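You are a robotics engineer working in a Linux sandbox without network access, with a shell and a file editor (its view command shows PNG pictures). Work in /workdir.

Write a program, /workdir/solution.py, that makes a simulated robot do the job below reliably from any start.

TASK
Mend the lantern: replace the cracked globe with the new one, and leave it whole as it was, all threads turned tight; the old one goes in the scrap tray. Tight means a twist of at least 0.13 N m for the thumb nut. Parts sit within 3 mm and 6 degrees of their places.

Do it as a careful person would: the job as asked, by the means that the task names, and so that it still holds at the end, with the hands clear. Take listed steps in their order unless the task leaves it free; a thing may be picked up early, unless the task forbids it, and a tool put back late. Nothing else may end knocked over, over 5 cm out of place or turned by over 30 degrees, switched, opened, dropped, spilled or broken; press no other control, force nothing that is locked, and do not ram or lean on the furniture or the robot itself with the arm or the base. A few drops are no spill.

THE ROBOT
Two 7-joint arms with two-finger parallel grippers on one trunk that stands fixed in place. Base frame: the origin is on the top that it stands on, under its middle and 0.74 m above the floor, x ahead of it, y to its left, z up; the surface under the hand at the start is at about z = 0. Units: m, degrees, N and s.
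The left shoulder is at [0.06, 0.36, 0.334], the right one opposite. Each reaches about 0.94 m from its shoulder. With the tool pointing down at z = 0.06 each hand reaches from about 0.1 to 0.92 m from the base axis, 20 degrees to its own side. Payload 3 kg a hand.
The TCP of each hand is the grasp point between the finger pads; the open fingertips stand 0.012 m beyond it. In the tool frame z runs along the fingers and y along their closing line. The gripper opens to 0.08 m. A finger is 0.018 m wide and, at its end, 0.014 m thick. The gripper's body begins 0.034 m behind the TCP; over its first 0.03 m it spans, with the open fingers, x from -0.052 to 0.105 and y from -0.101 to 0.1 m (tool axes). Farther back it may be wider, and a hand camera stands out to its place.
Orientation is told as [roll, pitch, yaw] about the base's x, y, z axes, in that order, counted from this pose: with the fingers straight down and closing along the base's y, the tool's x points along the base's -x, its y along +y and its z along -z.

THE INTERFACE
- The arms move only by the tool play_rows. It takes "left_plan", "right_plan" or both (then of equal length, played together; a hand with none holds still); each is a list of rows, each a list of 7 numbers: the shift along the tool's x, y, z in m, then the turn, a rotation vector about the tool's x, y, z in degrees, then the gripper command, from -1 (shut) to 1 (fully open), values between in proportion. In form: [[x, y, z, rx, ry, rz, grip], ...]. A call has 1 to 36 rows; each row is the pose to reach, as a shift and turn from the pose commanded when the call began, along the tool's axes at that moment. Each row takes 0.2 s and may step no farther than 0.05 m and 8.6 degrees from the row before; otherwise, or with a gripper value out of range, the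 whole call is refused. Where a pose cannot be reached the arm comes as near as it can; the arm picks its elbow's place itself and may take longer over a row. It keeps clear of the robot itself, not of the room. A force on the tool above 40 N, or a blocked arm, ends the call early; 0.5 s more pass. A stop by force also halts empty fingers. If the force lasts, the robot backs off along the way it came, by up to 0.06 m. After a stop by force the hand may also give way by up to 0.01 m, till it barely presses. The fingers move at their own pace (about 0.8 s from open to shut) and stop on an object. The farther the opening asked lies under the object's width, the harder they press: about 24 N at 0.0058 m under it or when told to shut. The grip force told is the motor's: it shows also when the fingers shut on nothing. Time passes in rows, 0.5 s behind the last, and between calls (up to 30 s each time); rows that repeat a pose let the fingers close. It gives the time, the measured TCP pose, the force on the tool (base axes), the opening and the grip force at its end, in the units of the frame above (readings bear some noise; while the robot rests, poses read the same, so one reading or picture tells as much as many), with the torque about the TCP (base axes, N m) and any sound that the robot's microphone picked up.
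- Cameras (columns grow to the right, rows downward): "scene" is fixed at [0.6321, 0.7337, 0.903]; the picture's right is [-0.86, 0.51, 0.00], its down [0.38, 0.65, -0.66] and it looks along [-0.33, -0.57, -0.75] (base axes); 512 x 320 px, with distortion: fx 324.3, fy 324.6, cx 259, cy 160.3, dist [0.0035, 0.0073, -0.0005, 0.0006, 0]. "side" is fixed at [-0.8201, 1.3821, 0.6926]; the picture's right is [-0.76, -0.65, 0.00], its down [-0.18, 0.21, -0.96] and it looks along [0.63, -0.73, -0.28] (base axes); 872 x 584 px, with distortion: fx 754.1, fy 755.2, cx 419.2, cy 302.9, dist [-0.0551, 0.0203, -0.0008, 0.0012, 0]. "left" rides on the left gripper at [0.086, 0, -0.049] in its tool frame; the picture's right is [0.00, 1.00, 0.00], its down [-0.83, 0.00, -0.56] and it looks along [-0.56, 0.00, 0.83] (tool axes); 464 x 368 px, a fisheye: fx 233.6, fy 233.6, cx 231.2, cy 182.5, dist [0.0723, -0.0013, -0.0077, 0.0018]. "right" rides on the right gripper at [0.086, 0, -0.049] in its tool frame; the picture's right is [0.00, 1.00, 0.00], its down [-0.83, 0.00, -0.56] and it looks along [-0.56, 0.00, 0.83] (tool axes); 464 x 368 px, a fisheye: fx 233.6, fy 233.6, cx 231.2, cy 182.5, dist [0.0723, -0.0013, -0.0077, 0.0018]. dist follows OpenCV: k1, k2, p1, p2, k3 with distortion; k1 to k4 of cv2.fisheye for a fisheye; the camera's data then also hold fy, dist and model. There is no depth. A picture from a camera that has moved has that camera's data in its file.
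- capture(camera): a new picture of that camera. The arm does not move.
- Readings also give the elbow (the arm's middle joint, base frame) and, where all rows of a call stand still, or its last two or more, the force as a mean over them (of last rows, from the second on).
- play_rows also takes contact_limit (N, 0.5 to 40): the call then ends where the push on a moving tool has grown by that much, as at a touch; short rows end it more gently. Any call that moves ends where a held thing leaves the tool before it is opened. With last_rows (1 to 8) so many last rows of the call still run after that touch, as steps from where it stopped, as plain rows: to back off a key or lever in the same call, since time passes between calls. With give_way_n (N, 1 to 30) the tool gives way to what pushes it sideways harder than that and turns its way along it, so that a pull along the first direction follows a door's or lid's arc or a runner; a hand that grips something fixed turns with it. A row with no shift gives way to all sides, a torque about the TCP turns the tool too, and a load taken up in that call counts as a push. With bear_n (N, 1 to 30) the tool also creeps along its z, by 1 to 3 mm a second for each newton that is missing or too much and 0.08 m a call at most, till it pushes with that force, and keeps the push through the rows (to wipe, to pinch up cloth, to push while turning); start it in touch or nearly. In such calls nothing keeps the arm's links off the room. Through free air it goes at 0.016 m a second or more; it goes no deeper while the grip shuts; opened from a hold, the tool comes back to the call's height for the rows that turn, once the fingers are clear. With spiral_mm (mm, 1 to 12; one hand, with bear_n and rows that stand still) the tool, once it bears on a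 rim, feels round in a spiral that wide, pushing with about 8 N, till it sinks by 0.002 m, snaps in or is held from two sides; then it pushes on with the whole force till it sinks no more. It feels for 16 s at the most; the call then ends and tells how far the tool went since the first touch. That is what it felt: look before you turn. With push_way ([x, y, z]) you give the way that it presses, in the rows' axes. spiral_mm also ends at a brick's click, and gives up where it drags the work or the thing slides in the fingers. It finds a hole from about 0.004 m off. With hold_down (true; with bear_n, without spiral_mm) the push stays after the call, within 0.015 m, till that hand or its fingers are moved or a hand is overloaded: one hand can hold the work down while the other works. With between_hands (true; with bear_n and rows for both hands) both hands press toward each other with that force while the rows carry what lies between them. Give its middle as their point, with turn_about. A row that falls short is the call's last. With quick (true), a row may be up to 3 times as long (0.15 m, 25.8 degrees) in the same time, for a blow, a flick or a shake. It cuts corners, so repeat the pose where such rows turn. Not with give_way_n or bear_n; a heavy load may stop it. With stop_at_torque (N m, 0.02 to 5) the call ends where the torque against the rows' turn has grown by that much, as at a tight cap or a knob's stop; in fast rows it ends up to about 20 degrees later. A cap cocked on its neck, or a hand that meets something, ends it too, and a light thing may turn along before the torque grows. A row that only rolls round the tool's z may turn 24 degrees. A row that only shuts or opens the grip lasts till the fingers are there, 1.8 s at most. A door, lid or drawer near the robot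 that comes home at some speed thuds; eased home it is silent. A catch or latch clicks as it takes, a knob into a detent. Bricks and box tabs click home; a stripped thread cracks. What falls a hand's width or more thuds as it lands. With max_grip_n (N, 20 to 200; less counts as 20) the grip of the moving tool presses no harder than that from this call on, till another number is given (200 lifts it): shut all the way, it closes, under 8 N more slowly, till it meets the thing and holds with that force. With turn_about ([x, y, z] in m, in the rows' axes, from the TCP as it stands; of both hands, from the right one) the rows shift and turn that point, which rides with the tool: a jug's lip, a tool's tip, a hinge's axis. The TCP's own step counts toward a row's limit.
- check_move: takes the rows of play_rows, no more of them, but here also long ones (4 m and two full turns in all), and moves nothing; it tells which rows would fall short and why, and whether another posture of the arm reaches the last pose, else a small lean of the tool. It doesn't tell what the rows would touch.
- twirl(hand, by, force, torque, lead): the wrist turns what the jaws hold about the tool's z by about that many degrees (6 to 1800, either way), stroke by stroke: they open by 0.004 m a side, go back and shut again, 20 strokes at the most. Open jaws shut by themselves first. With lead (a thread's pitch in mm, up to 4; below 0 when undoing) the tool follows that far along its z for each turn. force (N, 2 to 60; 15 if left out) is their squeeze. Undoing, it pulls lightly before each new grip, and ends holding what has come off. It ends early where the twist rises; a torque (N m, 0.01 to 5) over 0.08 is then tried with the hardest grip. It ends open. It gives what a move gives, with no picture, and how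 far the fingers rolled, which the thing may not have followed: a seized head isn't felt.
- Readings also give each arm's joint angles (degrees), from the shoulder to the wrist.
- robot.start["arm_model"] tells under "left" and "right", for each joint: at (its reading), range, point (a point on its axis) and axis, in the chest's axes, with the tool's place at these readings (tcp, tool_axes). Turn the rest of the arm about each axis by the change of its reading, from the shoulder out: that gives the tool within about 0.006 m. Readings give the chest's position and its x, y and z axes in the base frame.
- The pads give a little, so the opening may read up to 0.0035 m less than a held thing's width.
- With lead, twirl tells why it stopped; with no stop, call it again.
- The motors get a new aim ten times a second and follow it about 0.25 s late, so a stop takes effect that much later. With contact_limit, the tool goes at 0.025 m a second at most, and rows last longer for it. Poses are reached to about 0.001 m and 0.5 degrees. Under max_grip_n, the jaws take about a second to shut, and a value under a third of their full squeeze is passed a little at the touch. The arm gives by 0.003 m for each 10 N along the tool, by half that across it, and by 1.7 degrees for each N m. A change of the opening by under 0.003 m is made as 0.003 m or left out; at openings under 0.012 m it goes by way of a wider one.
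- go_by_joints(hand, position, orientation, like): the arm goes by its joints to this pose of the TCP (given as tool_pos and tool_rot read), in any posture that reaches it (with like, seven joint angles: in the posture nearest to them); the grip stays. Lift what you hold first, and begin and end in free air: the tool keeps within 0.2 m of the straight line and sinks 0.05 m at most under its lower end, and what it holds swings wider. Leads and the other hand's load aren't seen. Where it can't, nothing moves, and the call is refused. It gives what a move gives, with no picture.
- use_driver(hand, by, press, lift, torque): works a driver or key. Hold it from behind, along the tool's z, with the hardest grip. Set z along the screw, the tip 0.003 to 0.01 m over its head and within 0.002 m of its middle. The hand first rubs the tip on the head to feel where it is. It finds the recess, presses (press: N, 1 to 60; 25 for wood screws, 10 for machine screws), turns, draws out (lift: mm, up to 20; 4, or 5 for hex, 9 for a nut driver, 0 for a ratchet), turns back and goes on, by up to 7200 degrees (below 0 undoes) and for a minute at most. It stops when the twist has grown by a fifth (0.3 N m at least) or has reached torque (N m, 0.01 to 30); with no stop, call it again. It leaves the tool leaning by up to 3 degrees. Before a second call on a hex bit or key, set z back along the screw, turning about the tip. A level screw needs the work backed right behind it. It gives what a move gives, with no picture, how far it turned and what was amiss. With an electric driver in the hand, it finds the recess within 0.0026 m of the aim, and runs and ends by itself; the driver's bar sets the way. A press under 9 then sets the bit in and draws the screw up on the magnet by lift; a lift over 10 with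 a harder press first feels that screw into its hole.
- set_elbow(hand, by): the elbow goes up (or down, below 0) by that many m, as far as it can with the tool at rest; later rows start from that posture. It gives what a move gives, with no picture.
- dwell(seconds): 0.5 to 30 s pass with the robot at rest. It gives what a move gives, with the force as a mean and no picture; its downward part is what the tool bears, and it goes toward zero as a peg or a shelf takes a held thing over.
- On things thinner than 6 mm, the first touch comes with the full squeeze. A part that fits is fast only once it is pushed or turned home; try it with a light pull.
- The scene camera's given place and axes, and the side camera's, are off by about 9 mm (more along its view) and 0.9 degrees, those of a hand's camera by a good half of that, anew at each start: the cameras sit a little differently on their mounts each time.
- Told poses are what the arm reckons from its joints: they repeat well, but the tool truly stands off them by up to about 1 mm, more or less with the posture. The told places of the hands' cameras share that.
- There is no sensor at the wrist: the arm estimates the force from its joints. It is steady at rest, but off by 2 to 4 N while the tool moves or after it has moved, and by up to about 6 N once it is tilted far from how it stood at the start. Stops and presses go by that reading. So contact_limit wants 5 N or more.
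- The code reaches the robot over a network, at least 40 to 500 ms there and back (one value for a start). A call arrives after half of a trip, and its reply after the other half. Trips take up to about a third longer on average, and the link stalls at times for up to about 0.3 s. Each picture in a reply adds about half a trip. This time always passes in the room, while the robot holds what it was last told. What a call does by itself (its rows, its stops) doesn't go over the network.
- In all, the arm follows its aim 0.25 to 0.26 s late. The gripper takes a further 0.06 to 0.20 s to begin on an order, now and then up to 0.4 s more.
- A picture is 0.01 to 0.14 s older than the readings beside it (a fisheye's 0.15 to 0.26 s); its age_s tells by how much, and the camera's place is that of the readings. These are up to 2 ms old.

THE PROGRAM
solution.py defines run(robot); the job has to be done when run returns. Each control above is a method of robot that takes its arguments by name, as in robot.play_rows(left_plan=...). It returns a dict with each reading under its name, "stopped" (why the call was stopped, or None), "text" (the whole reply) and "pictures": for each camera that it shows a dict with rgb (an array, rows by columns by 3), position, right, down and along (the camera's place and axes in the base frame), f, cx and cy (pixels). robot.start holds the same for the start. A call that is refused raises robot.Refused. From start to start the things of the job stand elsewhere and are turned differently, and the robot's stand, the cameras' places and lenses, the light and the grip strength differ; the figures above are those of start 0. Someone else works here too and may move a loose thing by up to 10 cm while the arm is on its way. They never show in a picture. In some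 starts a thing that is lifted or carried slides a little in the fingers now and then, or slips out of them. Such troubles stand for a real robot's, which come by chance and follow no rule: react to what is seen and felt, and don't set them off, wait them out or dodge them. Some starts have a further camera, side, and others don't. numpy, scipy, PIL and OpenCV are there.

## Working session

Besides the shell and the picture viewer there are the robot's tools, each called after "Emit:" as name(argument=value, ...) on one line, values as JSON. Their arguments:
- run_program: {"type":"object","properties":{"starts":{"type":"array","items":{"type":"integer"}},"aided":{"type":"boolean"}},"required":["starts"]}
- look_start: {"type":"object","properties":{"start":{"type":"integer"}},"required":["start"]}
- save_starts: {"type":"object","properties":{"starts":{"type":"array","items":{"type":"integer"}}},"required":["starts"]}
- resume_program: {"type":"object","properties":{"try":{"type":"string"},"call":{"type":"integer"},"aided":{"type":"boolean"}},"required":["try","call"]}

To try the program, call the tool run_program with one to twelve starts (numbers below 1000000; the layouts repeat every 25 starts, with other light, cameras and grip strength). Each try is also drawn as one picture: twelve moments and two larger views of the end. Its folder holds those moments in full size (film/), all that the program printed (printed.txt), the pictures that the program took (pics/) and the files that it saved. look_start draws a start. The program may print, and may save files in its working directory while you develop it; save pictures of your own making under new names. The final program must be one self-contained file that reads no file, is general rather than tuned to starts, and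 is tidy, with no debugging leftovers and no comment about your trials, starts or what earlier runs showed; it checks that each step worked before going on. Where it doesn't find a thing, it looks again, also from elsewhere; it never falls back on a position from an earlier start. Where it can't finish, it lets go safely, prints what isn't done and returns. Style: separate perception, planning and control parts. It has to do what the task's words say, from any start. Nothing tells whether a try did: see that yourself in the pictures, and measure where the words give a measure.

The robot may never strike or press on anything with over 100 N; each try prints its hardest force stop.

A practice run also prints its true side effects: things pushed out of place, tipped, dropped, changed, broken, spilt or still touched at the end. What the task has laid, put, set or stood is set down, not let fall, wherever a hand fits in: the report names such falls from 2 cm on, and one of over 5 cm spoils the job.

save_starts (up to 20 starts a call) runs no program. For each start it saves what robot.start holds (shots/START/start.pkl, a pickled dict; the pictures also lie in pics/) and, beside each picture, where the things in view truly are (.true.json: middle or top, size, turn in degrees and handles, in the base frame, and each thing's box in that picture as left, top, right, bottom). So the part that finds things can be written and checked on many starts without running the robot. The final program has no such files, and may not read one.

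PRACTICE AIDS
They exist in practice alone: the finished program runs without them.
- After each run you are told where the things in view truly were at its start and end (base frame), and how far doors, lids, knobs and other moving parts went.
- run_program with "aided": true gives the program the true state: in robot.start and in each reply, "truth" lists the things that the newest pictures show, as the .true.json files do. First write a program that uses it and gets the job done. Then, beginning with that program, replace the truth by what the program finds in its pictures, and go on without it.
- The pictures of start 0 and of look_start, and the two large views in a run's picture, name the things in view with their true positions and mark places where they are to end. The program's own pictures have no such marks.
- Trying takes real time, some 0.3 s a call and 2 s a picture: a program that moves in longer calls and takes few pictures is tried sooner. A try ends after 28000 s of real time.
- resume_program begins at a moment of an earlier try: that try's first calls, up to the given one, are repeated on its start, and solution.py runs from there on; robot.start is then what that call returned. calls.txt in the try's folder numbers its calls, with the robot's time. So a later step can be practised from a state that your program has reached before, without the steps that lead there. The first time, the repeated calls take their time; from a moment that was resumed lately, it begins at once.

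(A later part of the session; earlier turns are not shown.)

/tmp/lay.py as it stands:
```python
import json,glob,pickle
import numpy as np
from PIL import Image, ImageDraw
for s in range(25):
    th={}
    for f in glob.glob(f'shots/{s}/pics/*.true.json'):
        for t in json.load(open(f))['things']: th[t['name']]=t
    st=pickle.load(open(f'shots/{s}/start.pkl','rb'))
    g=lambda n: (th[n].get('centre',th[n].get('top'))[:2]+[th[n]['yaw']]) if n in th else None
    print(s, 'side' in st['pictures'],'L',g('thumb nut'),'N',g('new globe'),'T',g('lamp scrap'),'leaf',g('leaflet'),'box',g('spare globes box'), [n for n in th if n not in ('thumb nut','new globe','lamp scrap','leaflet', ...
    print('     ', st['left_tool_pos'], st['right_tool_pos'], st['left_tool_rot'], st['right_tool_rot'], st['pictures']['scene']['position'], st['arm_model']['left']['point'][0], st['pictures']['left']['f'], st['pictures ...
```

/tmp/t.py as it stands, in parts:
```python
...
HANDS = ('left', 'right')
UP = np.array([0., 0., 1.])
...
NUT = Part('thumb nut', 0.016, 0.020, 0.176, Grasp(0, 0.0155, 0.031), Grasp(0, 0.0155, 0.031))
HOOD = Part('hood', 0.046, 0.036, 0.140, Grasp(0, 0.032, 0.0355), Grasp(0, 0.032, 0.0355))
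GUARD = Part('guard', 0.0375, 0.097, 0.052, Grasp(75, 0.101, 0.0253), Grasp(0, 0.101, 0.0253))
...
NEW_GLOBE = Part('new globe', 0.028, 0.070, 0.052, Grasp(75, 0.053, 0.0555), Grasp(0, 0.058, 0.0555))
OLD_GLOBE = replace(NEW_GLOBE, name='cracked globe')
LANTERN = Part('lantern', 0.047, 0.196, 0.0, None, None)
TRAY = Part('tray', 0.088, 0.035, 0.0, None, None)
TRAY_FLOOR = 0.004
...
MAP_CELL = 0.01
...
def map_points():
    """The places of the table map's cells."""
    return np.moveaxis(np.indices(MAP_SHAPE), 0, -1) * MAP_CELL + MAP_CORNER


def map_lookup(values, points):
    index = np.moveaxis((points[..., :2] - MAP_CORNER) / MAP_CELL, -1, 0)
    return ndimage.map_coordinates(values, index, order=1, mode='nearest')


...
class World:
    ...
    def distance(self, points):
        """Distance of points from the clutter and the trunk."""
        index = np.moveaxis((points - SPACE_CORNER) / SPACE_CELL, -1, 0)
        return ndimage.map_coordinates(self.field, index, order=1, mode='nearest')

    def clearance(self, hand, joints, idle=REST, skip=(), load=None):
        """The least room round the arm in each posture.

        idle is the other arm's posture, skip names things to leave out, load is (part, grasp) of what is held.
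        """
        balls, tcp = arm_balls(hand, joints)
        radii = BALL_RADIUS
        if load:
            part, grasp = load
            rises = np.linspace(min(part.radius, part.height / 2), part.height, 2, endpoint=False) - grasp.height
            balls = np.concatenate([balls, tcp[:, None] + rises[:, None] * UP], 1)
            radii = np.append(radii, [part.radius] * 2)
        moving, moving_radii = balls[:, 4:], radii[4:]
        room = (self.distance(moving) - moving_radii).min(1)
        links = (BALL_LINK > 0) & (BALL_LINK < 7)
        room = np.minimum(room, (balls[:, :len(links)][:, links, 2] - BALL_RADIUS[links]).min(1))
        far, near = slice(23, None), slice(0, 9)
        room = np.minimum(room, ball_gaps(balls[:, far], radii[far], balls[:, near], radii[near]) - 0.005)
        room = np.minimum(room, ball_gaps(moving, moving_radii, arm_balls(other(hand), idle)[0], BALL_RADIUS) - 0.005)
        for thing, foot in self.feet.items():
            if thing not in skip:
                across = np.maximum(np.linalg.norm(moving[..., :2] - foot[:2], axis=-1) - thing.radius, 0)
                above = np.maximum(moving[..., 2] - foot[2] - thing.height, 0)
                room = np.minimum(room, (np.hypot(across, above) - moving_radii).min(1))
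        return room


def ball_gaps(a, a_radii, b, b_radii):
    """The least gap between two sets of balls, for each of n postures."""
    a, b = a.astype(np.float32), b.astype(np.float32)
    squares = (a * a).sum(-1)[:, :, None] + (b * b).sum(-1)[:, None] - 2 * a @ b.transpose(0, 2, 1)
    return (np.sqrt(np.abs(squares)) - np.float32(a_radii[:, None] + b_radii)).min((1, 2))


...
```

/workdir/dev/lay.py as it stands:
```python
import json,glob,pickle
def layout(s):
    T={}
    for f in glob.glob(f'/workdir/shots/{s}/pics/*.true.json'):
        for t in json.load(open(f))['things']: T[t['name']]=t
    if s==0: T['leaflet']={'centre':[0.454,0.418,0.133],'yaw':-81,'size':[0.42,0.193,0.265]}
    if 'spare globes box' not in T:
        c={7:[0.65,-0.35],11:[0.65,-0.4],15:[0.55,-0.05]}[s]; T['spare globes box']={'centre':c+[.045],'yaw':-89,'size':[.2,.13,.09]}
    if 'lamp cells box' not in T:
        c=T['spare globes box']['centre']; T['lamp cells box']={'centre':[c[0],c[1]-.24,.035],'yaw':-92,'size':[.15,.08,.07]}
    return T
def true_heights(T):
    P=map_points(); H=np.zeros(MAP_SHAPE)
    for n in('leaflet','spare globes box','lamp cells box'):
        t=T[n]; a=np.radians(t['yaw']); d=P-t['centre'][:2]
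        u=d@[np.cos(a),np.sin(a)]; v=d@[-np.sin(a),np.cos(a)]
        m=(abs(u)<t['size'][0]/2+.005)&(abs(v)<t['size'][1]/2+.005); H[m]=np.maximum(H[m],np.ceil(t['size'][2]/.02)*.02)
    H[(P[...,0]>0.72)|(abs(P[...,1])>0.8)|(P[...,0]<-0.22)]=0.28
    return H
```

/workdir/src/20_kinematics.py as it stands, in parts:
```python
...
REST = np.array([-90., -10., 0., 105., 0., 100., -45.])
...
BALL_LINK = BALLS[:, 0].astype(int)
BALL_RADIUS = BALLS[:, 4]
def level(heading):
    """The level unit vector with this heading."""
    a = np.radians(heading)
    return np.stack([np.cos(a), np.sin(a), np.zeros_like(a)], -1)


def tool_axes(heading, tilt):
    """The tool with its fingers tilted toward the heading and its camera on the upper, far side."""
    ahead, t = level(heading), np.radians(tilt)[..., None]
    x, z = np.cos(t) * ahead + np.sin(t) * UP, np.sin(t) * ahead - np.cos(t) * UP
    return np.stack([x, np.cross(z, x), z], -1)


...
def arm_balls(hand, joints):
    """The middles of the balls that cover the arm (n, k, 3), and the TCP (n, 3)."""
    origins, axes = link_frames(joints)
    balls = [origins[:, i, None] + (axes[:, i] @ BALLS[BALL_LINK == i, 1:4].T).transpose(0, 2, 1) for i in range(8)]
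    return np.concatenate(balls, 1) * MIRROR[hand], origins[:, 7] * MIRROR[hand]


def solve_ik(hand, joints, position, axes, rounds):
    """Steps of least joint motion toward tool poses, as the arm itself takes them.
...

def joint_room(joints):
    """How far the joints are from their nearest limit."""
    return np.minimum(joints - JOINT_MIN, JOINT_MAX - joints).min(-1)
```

```bash
cd /workdir/src && sed -i 's/^REST = .*/REST = np.array([-90., -10., 0., 110., 0., 85., 0.])/' 20_kinematics.py && cat > 40_planning.py <<'E'
# ---------------------------------------------------------------- planning

SPACE_CORNER = np.array([-0.5, -1.1, -0.02])
SPACE_CELL = 0.02
SPACE_SHAPE = (76, 111, 60)
LOOK_RISE = 0.06        # a look pose lies so far above the grasp
LOOK_BACK = 0.04        # and, for tilted fingers, so far behind it
ENTRY_HEIGHT = 0.24     # no joint move ends lower than this
OVER_ROD = 0.212        # height of a part's foot while it is carried over the lantern
OVER_TABLE = 0.055      # and while it is carried over the table or the tray
ROOM = 0.012            # least clearance of a planned move
JOINT_ROOM = 7.
LEAST_FREEDOM = 0.004


def other(hand):
    return HANDS[hand == 'left']


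def trunk_distance(points):
    """Distance of points from the camera pole and the arms' feet."""
    pole = [(-0.2 * max(z - 0.1, 0), 0, z, 0.06 if z < 0.14 else 0.04) for z in np.arange(0.03, 1.0, 0.04)]
    feet = [(0.06 + x, side * 0.36, z, r) for side in (-1, 1)
            for x, z, r in ((0, 0.03, 0.088), (-0.07, 0.02, 0.098), (-0.05, 0.07, 0.08), (0, 0.12, 0.075))]
    distance = np.full(points.shape[:-1], np.inf)
    for *middle, radius in pole + feet:
        distance = np.minimum(distance, np.linalg.norm(points - middle, axis=-1) - radius)
    return distance


def ball_gaps(a, a_radii, b, b_radii):
    """The least gap between two sets of balls, for each of n postures."""
    a, b = a.astype(np.float32), b.astype(np.float32)
    squares = (a * a).sum(-1)[:, :, None] + (b * b).sum(-1)[:, None] - 2 * a @ b.transpose(0, 2, 1)
    return (np.sqrt(np.abs(squares)) - np.float32(a_radii[:, None] + b_radii)).min((1, 2))


class World:
    """What stands on the table: the clutter as a height map, the things as upright cylinders."""

    def __init__(self, heights):
        self.feet = {}
        self.heights = heights
        cells = np.moveaxis(np.indices(SPACE_SHAPE), 0, -1) * SPACE_CELL + SPACE_CORNER
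        self.field = trunk_distance(cells)
        for top in np.unique(heights[heights > 0]):
            across = map_lookup(ndimage.distance_transform_edt(heights < top) * MAP_CELL, cells[:, :, 0])
            self.field = np.minimum(self.field, np.hypot(across[..., None], np.maximum(cells[..., 2] - top, 0)) - 0.01)

    def distance(self, points):
        """Distance of points from the clutter and the trunk."""
        index = np.moveaxis((points - SPACE_CORNER) / SPACE_CELL, -1, 0)
        return ndimage.map_coordinates(self.field, index, order=1, mode='nearest')

    def things_at(self, point):
        """The things that stand on this spot, one on top of the other."""
        return [thing for thing, foot in self.feet.items() if np.hypot(*(foot - point)[:2]) < 0.02]

    def clearance(self, hand, joints, idle=REST, skip=(), load=None):
        """The least room round the arm in each posture.

        idle is the other arm's posture, skip lists things to leave out, load is (part, grasp) of what is held.
        """
        balls, tcp = arm_balls(hand, joints)
        moving, radii = balls[:, 4:], BALL_RADIUS[4:]
        links, wrist, shoulder = (BALL_LINK > 0) & (BALL_LINK < 7), slice(23, None), slice(0, 9)
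        rooms = [(self.distance(moving) - radii).min(1),
                 (balls[:, links, 2] - BALL_RADIUS[links]).min(1),
                 ball_gaps(balls[:, wrist], BALL_RADIUS[wrist], balls[:, shoulder], BALL_RADIUS[shoulder]) - 0.005,
                 ball_gaps(moving, radii, arm_balls(other(hand), idle)[0], BALL_RADIUS) - 0.005]
        if load:
            part, grasp = load
            rooms.append(self.distance(tcp + (part.height / 2 - grasp.height) * UP) - part.radius - 0.01)
        for thing, foot in self.feet.items():
            if thing not in skip:
                top = foot[2] + thing.height
                across = np.maximum(np.linalg.norm(moving[..., :2] - foot[:2], axis=-1) - thing.radius, 0)
                rooms.append((np.hypot(across, np.maximum(moving[..., 2] - top, 0)) - radii).min(1))
                if load:
                    across = np.linalg.norm(tcp[:, :2] - foot[:2], axis=-1) - thing.radius - part.radius
                    rooms.append(np.where(tcp[:, 2] - grasp.height - top > ROOM, 1, across))
        return np.min(rooms, 0)

    def free_spots(self, part, lanes=()):
        """Places on the table where the part can stand, clear of all else and of the lanes (rows of x, y, z, radius)."""
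        spots = map_points()[::3, ::3].reshape(-1, 2)
        spots = np.column_stack([spots, np.zeros(len(spots))])
        free = (self.distance(spots + 0.02 * UP) > part.radius + 0.03) & (spots[:, 0] > 0.05)
        for thing, foot in self.feet.items():
            if thing is not part:
                free &= np.linalg.norm(spots[:, :2] - foot[:2], axis=1) > thing.radius + part.radius + 0.04
        spots = spots[free]
        for x, y, z, radius in lanes:
            if z - radius < part.height + 2 * ROOM:
                spots = spots[np.hypot(spots[:, 0] - x, spots[:, 1] - y) > radius + part.radius + 2 * ROOM]
        return spots


def look_point(point, heading, grasp):
    """Where the TCP stands for a look at what it is to grasp, or has let go, at this point."""
    return point + LOOK_RISE * UP - (LOOK_BACK if grasp.tilt else 0) * level(heading)


def entry_point(point):
    """The point in free air above this one."""
    return point + np.maximum(ENTRY_HEIGHT - point[..., 2:], 0) * UP


class Ways:
    """Many ways for one arm to do a move, followed side by side. Those that fail drop out."""

    def __init__(self, world, hand, tilt, **columns):
        self.world, self.hand, self.tilt = world, hand, tilt
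        count = len(columns['joints'])
        self.columns = dict(room=np.ones(count), joint_room=np.full(count, 90.), freedom=np.ones(count)) | columns

    def __len__(self):
        return len(self.columns['joints'])

    def __getitem__(self, name):
        return self.columns[name]

    def take(self, index, **columns):
        return Ways(self.world, self.hand, self.tilt, **{k: v[index] for k, v in self.columns.items()} | columns)

    def arrive(self, point, heading, rounds, **check):
        """The ways that get to these poses from where they are."""
        joints, miss, freedom = solve_ik(self.hand, self['joints'], point, tool_axes(heading, self.tilt), rounds)
        ways = self.take(slice(None), joints=joints, point=point, heading=heading,
                         joint_room=np.minimum(self['joint_room'], joint_room(joints)),
                         freedom=np.minimum(self['freedom'], freedom))
        ways = ways.take((miss < 0.002) & (ways['joint_room'] > JOINT_ROOM) & (ways['freedom'] > LEAST_FREEDOM))
        if len(ways):
            ways.columns['room'] = np.minimum(ways['room'], self.world.clearance(self.hand, ways['joints'], **check))
        return ways.take(ways['room'] > ROOM)

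    def follow(self, point, turn=0., **check):
        """The ways that get along a straight line to these points while they turn about the upright."""
        ways = self.take(slice(None), shift=point - self['point'], spin=turn + np.zeros(len(self)))
        if not len(ways):
            return ways
        steps = int(max(np.linalg.norm(ways['shift'], axis=1).max() / 0.035, np.abs(turn).max() / 12)) + 1
        for _ in range(steps):
            if len(ways):
                ways = ways.arrive(ways['point'] + ways['shift'] / steps, ways['heading'] + ways['spin'] / steps, 2, **check)
        return ways

    def merit(self):
        return (np.minimum(self['room'], 0.035) / 0.01 + np.minimum(self['joint_room'], 25) / 12
                + np.minimum(self['freedom'], 0.02) / 0.01)

    def best(self, count, cost=0.):
        return self.take(np.argsort(cost - self.merit())[:count])


@dataclass
class Transfer:
    """How a part gets from where it is to its goal."""
    hand: str
    grasp: Grasp
    entry: np.ndarray     # the posture in which it begins
    heading: float        # of the fingers at the grasp
    lift: float           # height of the part's foot on the way
    goal: np.ndarray
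    turn: float           # of the part on the way
    lanes: np.ndarray     # the room that the arm takes at both ends
    merit: float


class Planner:
    def __init__(self, world):
        self.world = world
        self.random = np.random.default_rng(0)

    def postures(self, hand, point, headings, tilt, tries, **check):
        """Postures that put the tool at the point with one of the headings."""
        headings = np.repeat(headings, tries).astype(float)
        seeds = self.random.uniform([-120, -60, -120, 60, -140, 20, -170], [120, 80, 120, 165, 140, 150, 80],
                                    (len(headings), 7))
        ways = Ways(self.world, hand, tilt, joints=seeds).arrive(np.tile(point, (len(seeds), 1)), headings, 25, **check)
        return ways.take(np.unique(np.round(ways['joints'] / 12), axis=0, return_index=True)[1])

    def spin_room(self, ways, **check):
        """The ways in which the hand can turn right round where it is."""
        for angle in np.arange(-209., 119., 30):
            if len(ways):
                joints = ways['joints'].copy()
                joints[:, 6] = angle
                ways.columns['room'] = np.minimum(ways['room'], self.world.clearance(ways.hand, joints, **check))
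                ways = ways.take(ways['room'] > ROOM)
        return ways

    def pick_ways(self, hand, part, grasp):
        """Ways to come down on the part and take hold of it."""
        foot = self.world.feet[part]
        there = self.world.things_at(foot)
        ways = self.postures(hand, foot + grasp.height * UP, np.arange(0, 360, 10 if grasp.tilt else 20), grasp.tilt,
                             40, skip=there)
        if part is NUT and LANTERN in there:
            ways = self.spin_room(ways, skip=there)
        ways = ways.take(slice(None), held=ways['joints'], grip=ways['point'])
        ways = ways.follow(look_point(ways['point'], ways['heading'], grasp), skip=there)
        ways = ways.follow(entry_point(ways['point']), skip=there)
        return ways.take(slice(None), entry=ways['joints'], joints=ways['held'], point=ways['grip'], first=ways['heading'])

    def carry_ways(self, ways, part, grasp, goals, turns, count):
        """Ways on from a hold of the part: up, across to one of the goals, down and away."""
        foot = self.world.feet[part]
        there = self.world.things_at(foot)
        beneath = self.world.things_at(goals[0]) + [part]
        lifts = [OVER_ROD] if LANTERN in there + beneath else [OVER_TABLE, OVER_ROD]
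        which, goal, turn, lift = (index.ravel() for index in np.indices((len(ways), len(goals), len(turns), len(lifts))))
        effort = (np.linalg.norm(goals[goal, :2] - foot[:2], axis=1) / 0.12 + np.abs(turns[turn]) / 120 + lift / 2)
        chosen = np.argsort(effort + 2 * np.log(self.random.exponential(size=len(effort))))[:count]
        ways = ways.take(which[chosen], goal=goals[goal[chosen]], turn=turns[turn[chosen]],
                         lift=np.array(lifts)[lift[chosen]], effort=effort[chosen])
        load = (part, grasp)
        ways = ways.follow(ways['point'] + (ways['lift'][:, None] - foot[2]) * UP, skip=there, load=load)
        riders = [thing for thing in there if self.world.feet[thing][2] >= foot[2]]
        ways = ways.follow(np.column_stack([ways['goal'][:, :2], ways['point'][:, 2]]), ways['turn'],
                           skip=riders + ([LANTERN] if grasp.tilt else []), load=load)
        ways = ways.follow(ways['goal'] + grasp.height * UP, skip=beneath + riders, load=load)
        if part is NUT and LANTERN in beneath:
            ways = self.spin_room(ways, skip=beneath)
        ways = ways.take(slice(None), placed=ways['joints'])
        ways = ways.follow(look_point(ways['point'], ways['heading'], grasp), skip=beneath + riders)
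        return ways.follow(entry_point(ways['point']), skip=beneath + riders)

    def transfer(self, part, grasp, goals, postures, turns=None, hands=HANDS):
        """The best way to take the part to one of the goals, or None. postures tells how the arms stand now."""
        goals = np.atleast_2d(goals)
        turns = np.arange(-180., 181., 15) if turns is None else np.array(turns, float)
        plans = []
        for hand in hands if goals.size else ():
            ways = self.pick_ways(hand, part, grasp)
            if len(ways):
                ways = self.carry_ways(ways.best(60), part, grasp, goals, turns, 1500)
            if len(ways):
                cost = ways['effort'] + np.abs(ways['entry'] - postures[hand]).max(1) / 150
                way = {name: column[0] for name, column in ways.best(1, cost).columns.items()}
                balls = arm_balls(hand, np.array([way['held'], way['placed']]))[0]
                lanes = np.concatenate([balls, np.tile(BALL_RADIUS[:, None], (2, 1, 1))], 2).reshape(-1, 4)
                plans.append(Transfer(hand, grasp, way['entry'], way['first'], way['lift'], way['goal'], way['turn'],
                                      lanes, (ways.merit() - cost).max()))
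        return max(plans, key=lambda plan: plan.merit, default=None)


E
cd /workdir; cat > dev/feas.py <<'E'
import time,sys
def show(tag,p,t):
    if p is None: print('   ',tag,'NONE',round(time.time()-t,1)); return
    print('   ',tag,p.hand,'hd',p.heading,'turn',p.turn,'goal',p.goal.round(2),'lift',p.lift,'merit',round(p.merit,1),p.entry.round(),round(time.time()-t,1))
for s in map(int,sys.argv[1:]):
    T=layout(s); W=World(true_heights(T)); P=Planner(W)
    L=np.array(T['thumb nut']['centre'][:2]+[0.]) if 'thumb nut' in T else np.array(T['lantern base']['centre'][:2]+[0.])
    W.feet[LANTERN]=L; W.feet[NEW_GLOBE]=np.array(T['new globe']['centre'][:2]+[0.]); W.feet[TRAY]=np.array(T['lamp scrap']['top'][:2]+[0.])
    print(s,L,W.feet[NEW_GLOBE],W.feet[TRAY])
    rest={h:REST for h in HANDS}
    t=time.time(); p=P.transfer(NEW_GLOBE,NEW_GLOBE.fit,L+NEW_GLOBE.seat*UP,rest); show('new',p,t)
    lanes=p.lanes if p else np.zeros((0,4))
    for part in (OLD_GLOBE,GUARD,HOOD,NUT):
        W.feet[part]=L+part.seat*UP
        t=time.time(); spots=W.free_spots(part,lanes); p=P.transfer(part,part.fit,spots,rest); show(f'{part.name} {len(spots)}',p,t)
        if p:
            lanes=np.vstack([lanes,p.lanes,[*p.goal,part.radius+0.02]])
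            if part is OLD_GLOBE:
                W.feet[part]=p.goal; ng=W.feet.pop(NEW_GLOBE)
                t=time.time(); q=P.transfer(part,part.top,W.feet[TRAY]+TRAY_FLOOR*UP,rest); show('tray',q,t)
                W.feet[NEW_GLOBE]=ng
        del W.feet[part]
E
cat src/*.py dev/lay.py dev/feas.py > /tmp/t.py; export OMP_NUM_THREADS=1 OPENBLAS_NUM_THREADS=1; (python3 /tmp/t.py $(seq 0 12) > /tmp/a.txt 2>&1 &  python3 /tmp/t.py $(seq 13 24) > /tmp/b.txt 2>&1; wait); cat /tmp/a.txt /tmp/b.txt
```

```text
0 [ 0.189 -0.037  0.   ] [0.224 0.122 0.   ] [ 0.339 -0.261  0.   ]
    new left hd 160.0 turn 0.0 goal [ 0.19 -0.04  0.05] lift 0.212 merit 3.4 [ -9.  23.  49. 125.  12. 109.  25.] 0.6
    cracked globe 412 right hd 170.0 turn -15.0 goal [ 0.27 -0.45  0.  ] lift 0.212 merit 3.0 [ 26.   9.  10. 136.  44.  99.  26.] 1.8
    tray NONE 0.1
    guard 234 right hd 190.0 turn -15.0 goal [0.06 0.15 0.  ] lift 0.212 merit 3.1 [  0.  23.  45. 125.  26. 102.  32.] 1.5
    hood 206 left hd 120.0 turn 0.0 goal [ 0.36 -0.06  0.  ] lift 0.212 merit 4.9 [-44.  32. 116. 148. -36.  54.  39.] 1.1
    thumb nut 437 left hd 340.0 turn 15.0 goal [0.42 0.03 0.  ] lift 0.212 merit 2.4 [  20.  -25.   52.  148.   26.   51. -147.] 1.3
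1 [0.217 0.093 0.   ] [ 0.098 -0.007  0.   ] [ 0.314 -0.241  0.   ]
    new NONE 0.1
    cracked globe 526 left hd 130.0 turn 0.0 goal [0.33 0.06 0.  ] lift 0.212 merit 5.5 [ 74.  24. -21. 113.   8. 120.  -2.] 1.7
    tray left hd 320.0 turn 0.0 goal [ 0.31 -0.24  0.  ] lift 0.055 merit 2.2 [ -56.   58.  108.  147.  -58.   72. -129.] 1.3
    guard 381 left hd 180.0 turn 0.0 goal [ 0.18 -0.12  0.  ] lift 0.212 merit 5.1 [ 13.  12.  20. 131.  31. 105.  23.] 1.6
    hood 341 right hd 280.0 turn 15.0 goal [0.3 0.3 0. ] lift 0.212 merit 4.3 [ 14.  -8.  57. 138.   9.  46. -36.] 1.1
    thumb nut 503 right hd 280.0 turn -30.0 goal [0.51 0.12 0.  ] lift 0.212 merit 2.4 [-26.  34. 100. 135. -40.  59.   0.] 1.1
2 [ 0.341 -0.223  0.   ] [ 0.132 -0.17   0.   ] [ 0.312 -0.461  0.   ]
    new right hd 230.0 turn 60.0 goal [ 0.34 -0.22  0.05] lift 0.212 merit 4.8 [-21.  35.  79. 137.  -4. 110.  33.] 0.9
    cracked globe 508 right hd 280.0 turn 60.0 goal [ 0.39 -0.03  0.  ] lift 0.212 merit 4.5 [-21.  54.  86. 133. -57. 139.   6.] 1.4
    tray NONE 0.4
    guard 422 right hd 290.0 turn -60.0 goal [ 0.36 -0.63  0.  ] lift 0.212 merit 2.9 [-21.  27.  86. 142. -56. 117. -11.] 1.0
    hood 367 right hd 180.0 turn 30.0 goal [ 0.48 -0.51  0.  ] lift 0.212 merit 2.3 [-27. -58.  56. 163.  50.  68. -12.] 0.8
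    thumb nut 519 right hd 220.0 turn 0.0 goal [ 0.45 -0.36  0.  ] lift 0.212 merit 1.4 [ 78. -58. -54. 163. -48.  70.  23.] 0.9
3 [0.189 0.166 0.   ] [0.184 0.037 0.   ] [ 0.143 -0.161  0.   ]
    new NONE 0.1
    cracked globe 472 left hd 120.0 turn -30.0 goal [0.33 0.   0.  ] lift 0.212 merit 3.5 [  6.  20.  53. 129.  -7. 115.  11.] 1.2
    tray left hd 40.0 turn -15.0 goal [ 0.14 -0.16  0.  ] lift 0.055 merit 4.7 [ 15. -12.  39. 144.  10.  46. -94.] 1.4
    guard 324 right hd 120.0 turn 30.0 goal [ 0.3  -0.39  0.  ] lift 0.212 merit 1.0 [ 34.   3.  24. 145. 105.  62.  32.] 1.1
    hood 260 right hd 220.0 turn 0.0 goal [ 0.6  -0.57  0.  ] lift 0.212 merit -1.1 [ 24.   9.  53. 126. -10.  49.  43.] 0.4
    thumb nut 461 right hd 220.0 turn -45.0 goal [ 0.42 -0.24  0.  ] lift 0.212 merit -1.4 [-32. -15. 106. 125.  19.  52.  23.] 0.6
4 [ 0.152 -0.017  0.   ] [0.158 0.135 0.   ] [ 0.16  -0.189  0.   ]
    new NONE 0.1
    cracked globe 514 left hd 150.0 turn -45.0 goal [0.33 0.06 0.  ] lift 0.212 merit 4.8 [ 25.  31.  36. 109.  21. 110.  33.] 1.6
    tray left hd 80.0 turn -15.0 goal [ 0.16 -0.19  0.  ] lift 0.212 merit 2.3 [ 31. -18.  17. 152.   7.  45. -58.] 1.0
    guard 373 right hd 180.0 turn -30.0 goal [ 0.33 -0.27  0.  ] lift 0.212 merit 4.2 [-16.  22.  62. 134.  33.  91.  36.] 1.4
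    hood 317 right hd 0.0 turn 0.0 goal [0.27 0.18 0.  ] lift 0.212 merit 3.1 [-40.  58. 115. 156. -55.  71. -63.] 0.9
    thumb nut 491 right hd 40.0 turn -30.0 goal [ 0.33 -0.15  0.  ] lift 0.212 merit 1.9 [-34.  71. 113. 154. -61.  83. -98.] 1.1
5 [0.286 0.319 0.   ] [0.224 0.132 0.   ] [ 0.194 -0.158  0.   ]
    new right hd 130.0 turn -30.0 goal [0.29 0.32 0.05] lift 0.212 merit 5.1 [-12.  12.  61. 141.  82.  64.  35.] 1.1
    cracked globe 444 right hd 100.0 turn -30.0 goal [0.42 0.06 0.  ] lift 0.212 merit 3.3 [ 25.  28.  43. 116. 123.  32.  23.] 1.1
    tray left hd 140.0 turn 0.0 goal [ 0.19 -0.16  0.  ] lift 0.055 merit 4.4 [-12. -10.  52. 140.  11.  46.  -8.] 1.4
    guard 360 right hd 110.0 turn 15.0 goal [0.12 0.21 0.  ] lift 0.212 merit 3.3 [  7.  44.  65. 113.  94.  23.  31.] 1.0
    hood 342 right hd 320.0 turn 45.0 goal [ 0.45 -0.24  0.  ] lift 0.212 merit 1.3 [ 31.  52.  61.  80. -46.  74. -46.] 0.5
    thumb nut 468 NONE 0.1
6 [0.259 0.142 0.   ] [0.084 0.205 0.   ] [ 0.194 -0.16   0.   ]
    new NONE 0.1
    cracked globe 514 left hd 110.0 turn -15.0 goal [0.36 0.06 0.  ] lift 0.212 merit 5.7 [ 14.  27.  47. 118. -19. 121.   6.] 1.7
    tray left hd 340.0 turn 0.0 goal [ 0.19 -0.16  0.  ] lift 0.055 merit 2.5 [ -55.   57.  105.  144.  -58.   72. -113.] 1.2
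    guard 365 right hd 120.0 turn -15.0 goal [0.42 0.24 0.  ] lift 0.212 merit 3.9 [-32.  34.  83. 142.  79.  39.  36.] 1.5
    hood 325 right hd 0.0 turn 0.0 goal [0.15 0.03 0.  ] lift 0.212 merit 5.3 [ -9.  70.  97. 121. -70.  86. -68.] 0.7
    thumb nut 501 right hd 160.0 turn -30.0 goal [0.54 0.21 0.  ] lift 0.212 merit 2.4 [-33. -26.  98. 124.  31.  56.  66.] 0.9
7 [ 0.16  -0.227  0.   ] [ 0.281 -0.263  0.   ] [ 0.285 -0.449  0.   ]
    new right hd 240.0 turn 0.0 goal [ 0.16 -0.23  0.05] lift 0.212 merit 4.0 [-35.  51.  81. 129. -31. 130.  28.] 0.4
    cracked globe 485 right hd 250.0 turn 30.0 goal [ 0.3  -0.03  0.  ] lift 0.212 merit 4.3 [ 34.   2.  30. 143.  -7. 110.  -3.] 1.3
    tray NONE 0.8
    guard 343 right hd 220.0 turn -90.0 goal [0.15 0.12 0.  ] lift 0.212 merit 2.9 [ 42.   2.   3. 143.   5. 110.   3.] 1.1
    hood 317 left hd 100.0 turn 15.0 goal [ 0.15 -0.09  0.  ] lift 0.212 merit 3.5 [ 37.  20.  47. 114. -18.  53.  12.] 0.4
    thumb nut 499 NONE 0.1
8 [0.022 0.21  0.   ] [0.184 0.235 0.   ] [0.175 0.032 0.   ]
    new right hd 160.0 turn -15.0 goal [0.02 0.21 0.05] lift 0.212 merit 3.2 [  4.  51.  63. 109.  33.  63.  61.] 0.4
    cracked globe 484 right hd 150.0 turn 15.0 goal [ 0.15 -0.15  0.  ] lift 0.212 merit 0.6 [ -1.  48.  81. 136.  59.  31.  47.] 1.1
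    tray left hd 40.0 turn 0.0 goal [0.18 0.03 0.  ] lift 0.055 merit 3.0 [ -2.  60.  95. 126. -63.  77. -18.] 0.8
    guard 328 right hd 150.0 turn -45.0 goal [ 0.33 -0.03  0.  ] lift 0.212 merit 0.6 [ 34.  15.  40. 133.  86.  62.  37.] 0.8
    hood 304 NONE 0.1
    thumb nut 507 NONE 0.1
9 [0.077 0.15  0.   ] [0.191 0.014 0.   ] [ 0.184 -0.205  0.   ]
    new NONE 0.4
    cracked globe 484 NONE 0.1
    guard 406 NONE 0.1
    hood 378 right hd 260.0 turn 30.0 goal [ 0.33 -0.06  0.  ] lift 0.212 merit 3.3 [  4.  57.  95. 128. -60.  74.  49.] 0.4
    thumb nut 552 right hd 200.0 turn 0.0 goal [ 0.39 -0.15  0.  ] lift 0.212 merit 0.3 [  2.  48.  95. 128. -53.  69. 105.] 0.4
10 [0.181 0.099 0.   ] [ 0.131 -0.081  0.   ] [ 0.218 -0.263  0.   ]
    new right hd 190.0 turn 0.0 goal [0.18 0.1  0.05] lift 0.212 merit 3.3 [-30.  23.  75. 140.  23.  95.  35.] 0.5
    cracked globe 502 right hd 140.0 turn 0.0 goal [0.27 0.27 0.  ] lift 0.212 merit 5.3 [-37.  45.  87. 147.  48.  43.  49.] 1.5
    tray NONE 0.4
    guard 376 left hd 140.0 turn -105.0 goal [ 0.48 -0.03  0.  ] lift 0.212 merit 3.4 [ -5.  33.  61. 122.   2. 112.  31.] 1.5
    hood 349 right hd 280.0 turn 0.0 goal [ 0.42 -0.18  0.  ] lift 0.212 merit 3.7 [-17.  49.  98. 135. -54.  68.  14.] 0.6
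    thumb nut 511 right hd 0.0 turn 0.0 goal [0.33 0.03 0.  ] lift 0.212 merit 3.7 [-21.  39. 101. 136. -45.  62. -72.] 0.7
11 [ 0.324 -0.244  0.   ] [ 0.183 -0.146  0.   ] [ 0.246 -0.45   0.   ]
    new right hd 260.0 turn 30.0 goal [ 0.32 -0.24  0.05] lift 0.212 merit 5.3 [ -2.  46.  76. 126. -23. 125.  29.] 0.7
    cracked globe 481 right hd 300.0 turn 15.0 goal [ 0.36 -0.06  0.  ] lift 0.212 merit 4.1 [ 24. -10.  43. 156. -48.  90. -28.] 1.0
    tray NONE 0.7
    guard 400 right hd 120.0 turn -15.0 goal [ 0.39 -0.36  0.  ] lift 0.212 merit 5.7 [-52.  -1.  37. 148.  44.  99.  23.] 1.1
    hood 372 NONE 0.5
    thumb nut 546 left hd 120.0 turn 45.0 goal [0.36 0.15 0.  ] lift 0.212 merit -0.8 [ 34.  29.  38.  98. -20.  60.  18.] 0.6
12 [0.108 0.139 0.   ] [ 0.173 -0.004  0.   ] [ 0.16  -0.164  0.   ]
    new right hd 200.0 turn -15.0 goal [0.11 0.14 0.05] lift 0.212 merit 4.2 [  3.  33.  51. 117.  19. 103.  38.] 0.8
    cracked globe 452 left hd 150.0 turn -45.0 goal [0.33 0.21 0.  ] lift 0.212 merit 3.6 [ 32.   5.  20. 140.  21. 107.  14.] 1.3
    tray NONE 0.5
    guard 374 right hd 170.0 turn -30.0 goal [ 0.33 -0.15  0.  ] lift 0.212 merit 3.4 [ 42.  19.  17. 123.  60.  88.  38.] 1.3
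    hood 331 right hd 220.0 turn -30.0 goal [ 0.42 -0.36  0.  ] lift 0.212 merit 0.3 [ -4.  41.  93. 131. -47.  62.  78.] 0.4
    thumb nut 461 right hd 0.0 turn 0.0 goal [ 0.39 -0.03  0.  ] lift 0.212 merit 2.4 [ -4.  43.  96. 130. -48.  65. -61.] 0.5
13 [0.126 0.087 0.   ] [0.211 0.202 0.   ] [ 0.17  -0.106  0.   ]
    new NONE 0.2
    cracked globe 481 left hd 150.0 turn -45.0 goal [0.3  0.12 0.  ] lift 0.212 merit 4.8 [ 21.  14.  33. 130.  21. 107.  21.] 1.7
    tray left hd 220.0 turn -150.0 goal [ 0.17 -0.11  0.  ] lift 0.212 merit 0.4 [ -9. -50.  57. 160.  46.  63.  50.] 0.8
    guard 360 right hd 150.0 turn 0.0 goal [ 0.27 -0.24  0.  ] lift 0.212 merit 3.7 [ -9.   7.  61. 144.  72.  77.  34.] 1.4
    hood 303 right hd 280.0 turn -90.0 goal [ 0.39 -0.18  0.  ] lift 0.212 merit 1.7 [-23.  31. 106. 141. -37.  54.   9.] 0.4
    thumb nut 482 right hd 200.0 turn 15.0 goal [ 0.42 -0.33  0.  ] lift 0.212 merit -0.6 [-30.  25. 113. 141. -30.  53.  84.] 0.5
14 [0.125 0.146 0.   ] [ 0.141 -0.032  0.   ] [ 0.255 -0.236  0.   ]
    new right hd 190.0 turn -45.0 goal [0.12 0.15 0.05] lift 0.212 merit 4.4 [ 39.  13.   9. 130.  37. 104.  24.] 1.1
    cracked globe 439 right hd 140.0 turn -30.0 goal [ 0.36 -0.36  0.  ] lift 0.212 merit 0.7 [ 16.   6.  42. 143.  87.  69.  34.] 1.3
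    tray left hd 80.0 turn 0.0 goal [ 0.26 -0.24  0.  ] lift 0.055 merit 4.6 [ 48.  58.  40.  51. -33.  80. -21.] 0.8
    guard 262 left hd 140.0 turn 15.0 goal [ 0.06 -0.12  0.  ] lift 0.212 merit 2.4 [ 53.   8.   1. 136.  15. 110.  10.] 1.1
    hood 238 right hd 40.0 turn 0.0 goal [ 0.39 -0.12  0.  ] lift 0.212 merit 3.6 [  -3.   47.   93.  129.  -52.   66. -101.] 0.4
    thumb nut 455 right hd 240.0 turn 0.0 goal [0.3  0.09 0.  ] lift 0.212 merit 3.3 [ 51.  -1.  32. 132.   0.  49.  22.] 0.5
15 [0.048 0.188 0.   ] [0.225 0.073 0.   ] [ 0.13  -0.183  0.   ]
    new right hd 130.0 turn 30.0 goal [0.05 0.19 0.05] lift 0.212 merit 4.8 [-17.   1.  58. 148.  82.  76.  33.] 1.0
    cracked globe 443 right hd 160.0 turn -30.0 goal [ 0.27 -0.36  0.  ] lift 0.212 merit -0.1 [ 30.  19.  39. 129.  72.  70.  40.] 0.9
    tray NONE 0.1
    guard 269 right hd 160.0 turn 0.0 goal [ 0.3  -0.21  0.  ] lift 0.212 merit 1.0 [ 57.  15.  10. 128.  77.  78.  38.] 0.7
    hood 264 right hd 280.0 turn 30.0 goal [0.21 0.21 0.  ] lift 0.212 merit 4.3 [ 14.  52.  89. 121. -57.  71.  28.] 0.3
    thumb nut 442 NONE 0.1
16 [ 0.131 -0.122  0.   ] [ 0.358 -0.354  0.   ] [ 0.143 -0.551  0.   ]
    new right hd 270.0 turn -45.0 goal [ 0.13 -0.12  0.05] lift 0.212 merit 3.6 [-49.  47.  93. 145. -63. 132.  -2.] 1.2
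    cracked globe 435 left hd 180.0 turn 0.0 goal [ 0.18 -0.24  0.  ] lift 0.212 merit 4.7 [ 26.  27.  33. 115.  45.  91.  41.] 1.6
    tray NONE 0.1
    guard 345 left hd 160.0 turn 0.0 goal [0.09 0.12 0.  ] lift 0.212 merit 4.1 [ 25.  42.  43.  99.  26. 102.  47.] 1.4
    hood 323 left hd 340.0 turn 0.0 goal [ 0.27 -0.06  0.  ] lift 0.212 merit 5.4 [-10.  39.  96. 134. -46.  61. -85.] 0.5
    thumb nut 505 left hd 0.0 turn 75.0 goal [0.18 0.   0.  ] lift 0.212 merit 2.8 [ -7.  57.  99. 131. -59.  75. -57.] 0.5
17 [0.189 0.094 0.   ] [0.217 0.228 0.   ] [ 0.16  -0.065  0.   ]
    new NONE 0.1
    cracked globe 515 right hd 150.0 turn -30.0 goal [0.33 0.09 0.  ] lift 0.212 merit 5.1 [  8.  12.  39. 136.  65.  80.  36.] 1.5
    tray left hd 0.0 turn 30.0 goal [ 0.16 -0.06  0.  ] lift 0.212 merit 2.6 [-63.  60. 110. 151. -58.  73. -92.] 0.9
    guard 378 left hd 90.0 turn 15.0 goal [0.36 0.21 0.  ] lift 0.212 merit 5.0 [ 26.  30.  54. 118. -22. 122.   8.] 1.6
    hood 342 right hd 20.0 turn 30.0 goal [0.54 0.18 0.  ] lift 0.212 merit 3.4 [ -25.   29.  101.  138.  -36.   54. -100.] 0.7
    thumb nut 497 right hd 300.0 turn 15.0 goal [ 0.39 -0.12  0.  ] lift 0.212 merit 2.5 [-23.  40. 101. 136. -45.  62. -13.] 0.7
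18 [0.17  0.199 0.   ] [0.029 0.105 0.   ] [ 0.142 -0.061  0.   ]
    new NONE 0.1
    cracked globe 495 left hd 120.0 turn -15.0 goal [0.3  0.15 0.  ] lift 0.212 merit 5.1 [-18.  27.  76. 137. -11. 114.  20.] 1.2
    tray NONE 0.1
    guard 360 right hd 110.0 turn 105.0 goal [ 0.21 -0.24  0.  ] lift 0.212 merit 2.1 [-47.  -4. 114. 146. 125.  56.  29.] 1.0
    hood 320 right hd 240.0 turn -30.0 goal [ 0.39 -0.18  0.  ] lift 0.212 merit 0.1 [ 21.  19.  61. 120. -21.  53.  34.] 0.4
    thumb nut 493 NONE 0.1
19 [0.096 0.194 0.   ] [0.201 0.206 0.   ] [ 0.108 -0.139  0.   ]
    new right hd 140.0 turn 0.0 goal [0.1  0.19 0.05] lift 0.212 merit 4.4 [-12.  45.  74. 129.  52.  42.  52.] 0.6
    cracked globe 460 right hd 140.0 turn 75.0 goal [0.18 0.   0.  ] lift 0.212 merit 2.9 [ -5.  27.  74. 138.  80.  47.  36.] 1.4
    tray left hd 40.0 turn -45.0 goal [ 0.11 -0.14  0.  ] lift 0.055 merit 4.6 [-39.  56. 112. 152. -55.  70. -27.] 1.0
    guard 379 right hd 140.0 turn 135.0 goal [ 0.3  -0.15  0.  ] lift 0.212 merit 2.3 [ 36.  10.  30. 138.  92.  65.  35.] 1.1
    hood 314 right hd 240.0 turn 15.0 goal [0.45 0.15 0.  ] lift 0.212 merit 2.4 [ 20.  20.  69. 123. -24.  53.  43.] 0.5
    thumb nut 479 NONE 0.1
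20 [ 0.302 -0.279  0.   ] [ 0.118 -0.146  0.   ] [ 0.142 -0.536  0.   ]
    new left hd 210.0 turn 45.0 goal [ 0.3  -0.28  0.05] lift 0.212 merit 4.8 [-15.  32.  76. 138.  59.  54.  44.] 0.9
    cracked globe 496 right hd 150.0 turn -45.0 goal [ 0.39 -0.42  0.  ] lift 0.212 merit 5.4 [-30.   9.  24. 135.  23. 107.  17.] 1.3
    tray NONE 0.3
    guard 335 right hd 170.0 turn 15.0 goal [ 0.27 -0.66  0.  ] lift 0.212 merit 3.9 [-53.  23.  58. 129.   7. 110.  24.] 1.3
    hood 332 left hd 40.0 turn 15.0 goal [ 0.36 -0.15  0.  ] lift 0.212 merit 5.3 [ 25.  44.  58.  90. -39.  68. -49.] 0.9
    thumb nut 508 left hd 80.0 turn -60.0 goal [ 0.48 -0.24  0.  ] lift 0.212 merit 2.9 [ 37.  34.  40.  91. -23.  64. -17.] 0.8
21 [ 0.109 -0.186  0.   ] [ 0.242 -0.384  0.   ] [ 0.26  -0.557  0.   ]
    new right hd 210.0 turn 0.0 goal [ 0.11 -0.19  0.05] lift 0.212 merit 4.5 [-13.   2.  28. 144. -16. 108.  -8.] 0.9
    cracked globe 467 right hd 220.0 turn 15.0 goal [0.15 0.   0.  ] lift 0.212 merit 4.7 [-36.  50.  87. 144.  -6. 105.  49.] 1.5
    tray NONE 0.5
    guard 305 right hd 220.0 turn -105.0 goal [ 0.36 -0.18  0.  ] lift 0.212 merit 3.7 [ 18.   2.  36. 144.  14. 108.   9.] 1.1
    hood 284 left hd 120.0 turn -60.0 goal [ 0.24 -0.12  0.  ] lift 0.212 merit 4.9 [ 31.  11.  55. 125. -12.  50.  33.] 0.4
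    thumb nut 487 NONE 0.1
22 [0.239 0.215 0.   ] [0.077 0.229 0.   ] [ 0.168 -0.078  0.   ]
    new NONE 0.1
    cracked globe 569 left hd 100.0 turn -15.0 goal [0.36 0.09 0.  ] lift 0.212 merit 5.3 [-14.  29.  76. 135. -28. 120.   9.] 1.3
    tray left hd 180.0 turn 0.0 goal [ 0.17 -0.08  0.  ] lift 0.055 merit 3.0 [ 11. -20.  31. 152.  14.  46.  31.] 1.3
    guard 436 left hd 100.0 turn 120.0 goal [0.18 0.48 0.  ] lift 0.212 merit 3.4 [ 24.   9.  38. 136. -21. 111.  -8.] 1.4
    hood 383 right hd 260.0 turn 180.0 goal [0.12 0.12 0.  ] lift 0.212 merit 2.2 [ 12.  34.  68. 111. -36.  60.  16.] 0.6
    thumb nut 555 right hd 80.0 turn -45.0 goal [0.36 0.21 0.  ] lift 0.212 merit 2.8 [   5.   62.   89.  108.  -64.   81. -150.] 0.6
23 [ 0.15 -0.11  0.  ] [0.292 0.059 0.   ] [ 0.304 -0.312  0.   ]
    new left hd 120.0 turn 15.0 goal [ 0.15 -0.11  0.05] lift 0.212 merit 4.9 [ 13.  49.  54.  93. -18. 132.  23.] 1.2
    cracked globe 516 right hd 180.0 turn 0.0 goal [0.09 0.15 0.  ] lift 0.212 merit 3.2 [ 30.   3.   6. 144.  35. 103.  20.] 1.5
    tray NONE 0.4
    guard 395 right hd 190.0 turn 0.0 goal [ 0.21 -0.45  0.  ] lift 0.212 merit 3.5 [ 24.   6.  16. 139.  30. 105.  19.] 1.4
    hood 367 left hd 40.0 turn 150.0 goal [ 0.45 -0.21  0.  ] lift 0.212 merit 2.8 [-13.  46.  98. 135. -52.  65. -24.] 0.5
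    thumb nut 522 left hd 20.0 turn -45.0 goal [ 0.27 -0.15  0.  ] lift 0.212 merit 3.3 [-12.  55. 100. 133. -57.  73. -40.] 0.6
24 [0.259 0.197 0.   ] [0.102 0.216 0.   ] [0.171 0.008 0.   ]
    new NONE 0.1
    cracked globe 492 left hd 130.0 turn -30.0 goal [0.33 0.   0.  ] lift 0.212 merit 2.9 [ 14.  17.  31. 125.  -9. 116.   3.] 1.4
    tray right hd 20.0 turn 0.0 goal [0.17 0.01 0.  ] lift 0.055 merit 5.3 [ -40.   64.  102.  138.  -64.   78. -102.] 1.5
    guard 342 left hd 130.0 turn 60.0 goal [ 0.06 -0.15  0.  ] lift 0.212 merit 3.2 [-23.  41.  71. 123. -18. 122.  27.] 1.3
    hood 320 right hd 340.0 turn 45.0 goal [0.39 0.12 0.  ] lift 0.212 merit 3.2 [ 15.  24.  59. 115. -26.  55. -72.] 0.6
    thumb nut 500 right hd 300.0 turn 30.0 goal [ 0.39 -0.27  0.  ] lift 0.212 merit -0.5 [  0.  60.  89. 110. -62.  79. -12.] 0.6
```

```bash
cd /workdir; cat > /tmp/dbg.py <<'E'
s=5
T=layout(s); W=World(true_heights(T)); P=Planner(W)
L=np.array(T['thumb nut']['centre'][:2]+[0.])
W.feet[LANTERN]=L; W.feet[NUT]=L+NUT.seat*UP
for hand in HANDS:
    hd=np.repeat(np.arange(0,360,20.),40)
    seeds = P.random.uniform([-120, -60, -120, 60, -140, 20, -170], [120, 80, 120, 165, 140, 150, 80],(len(hd), 7))
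    q,m,f=solve_ik(hand,seeds,np.tile(L+.191*UP,(len(hd),1)),tool_axes(hd,0),25)
    ok=m<.002; print(hand,ok.mean())
    q=q[ok];f=f[ok]
    balls,tcp=arm_balls(hand,q); moving, radii = balls[:, 4:], BALL_RADIUS[4:]
    links, wrist, shoulder = (BALL_LINK > 0) & (BALL_LINK < 7), slice(23, None), slice(0, 9)
    D=W.distance(moving)-radii
    R=[D.min(1),(balls[:, links, 2] - BALL_RADIUS[links]).min(1),ball_gaps(balls[:, wrist], BALL_RADIUS[wrist], balls[:, shoulder], BALL_RADIUS[shoulder]),ball_gaps(moving, radii, arm_balls(other(hand), REST)[0], BALL_RADIUS)]
    for i in range(0,len(q),len(q)//12): print(q[i].round(),f[i].round(3),[r[i].round(3).item() for r in R],D[i].argmin()+4)
E
cat src/*.py dev/lay.py /tmp/dbg.py > /tmp/t.py; python3 /tmp/t.py
```

```text
left 0.0Traceback (most recent call last):
  File "/tmp/t.py", line 449, in <module>
    for i in range(0,len(q),len(q)//12): print(q[i].round(),f[i].round(3),[r[i].round(3).item() for r in R],D[i].argmin()+4)
             ~~~~~^^^^^^^^^^^^^^^^^^^^^
ValueError: range() arg 3 must not be zero
```

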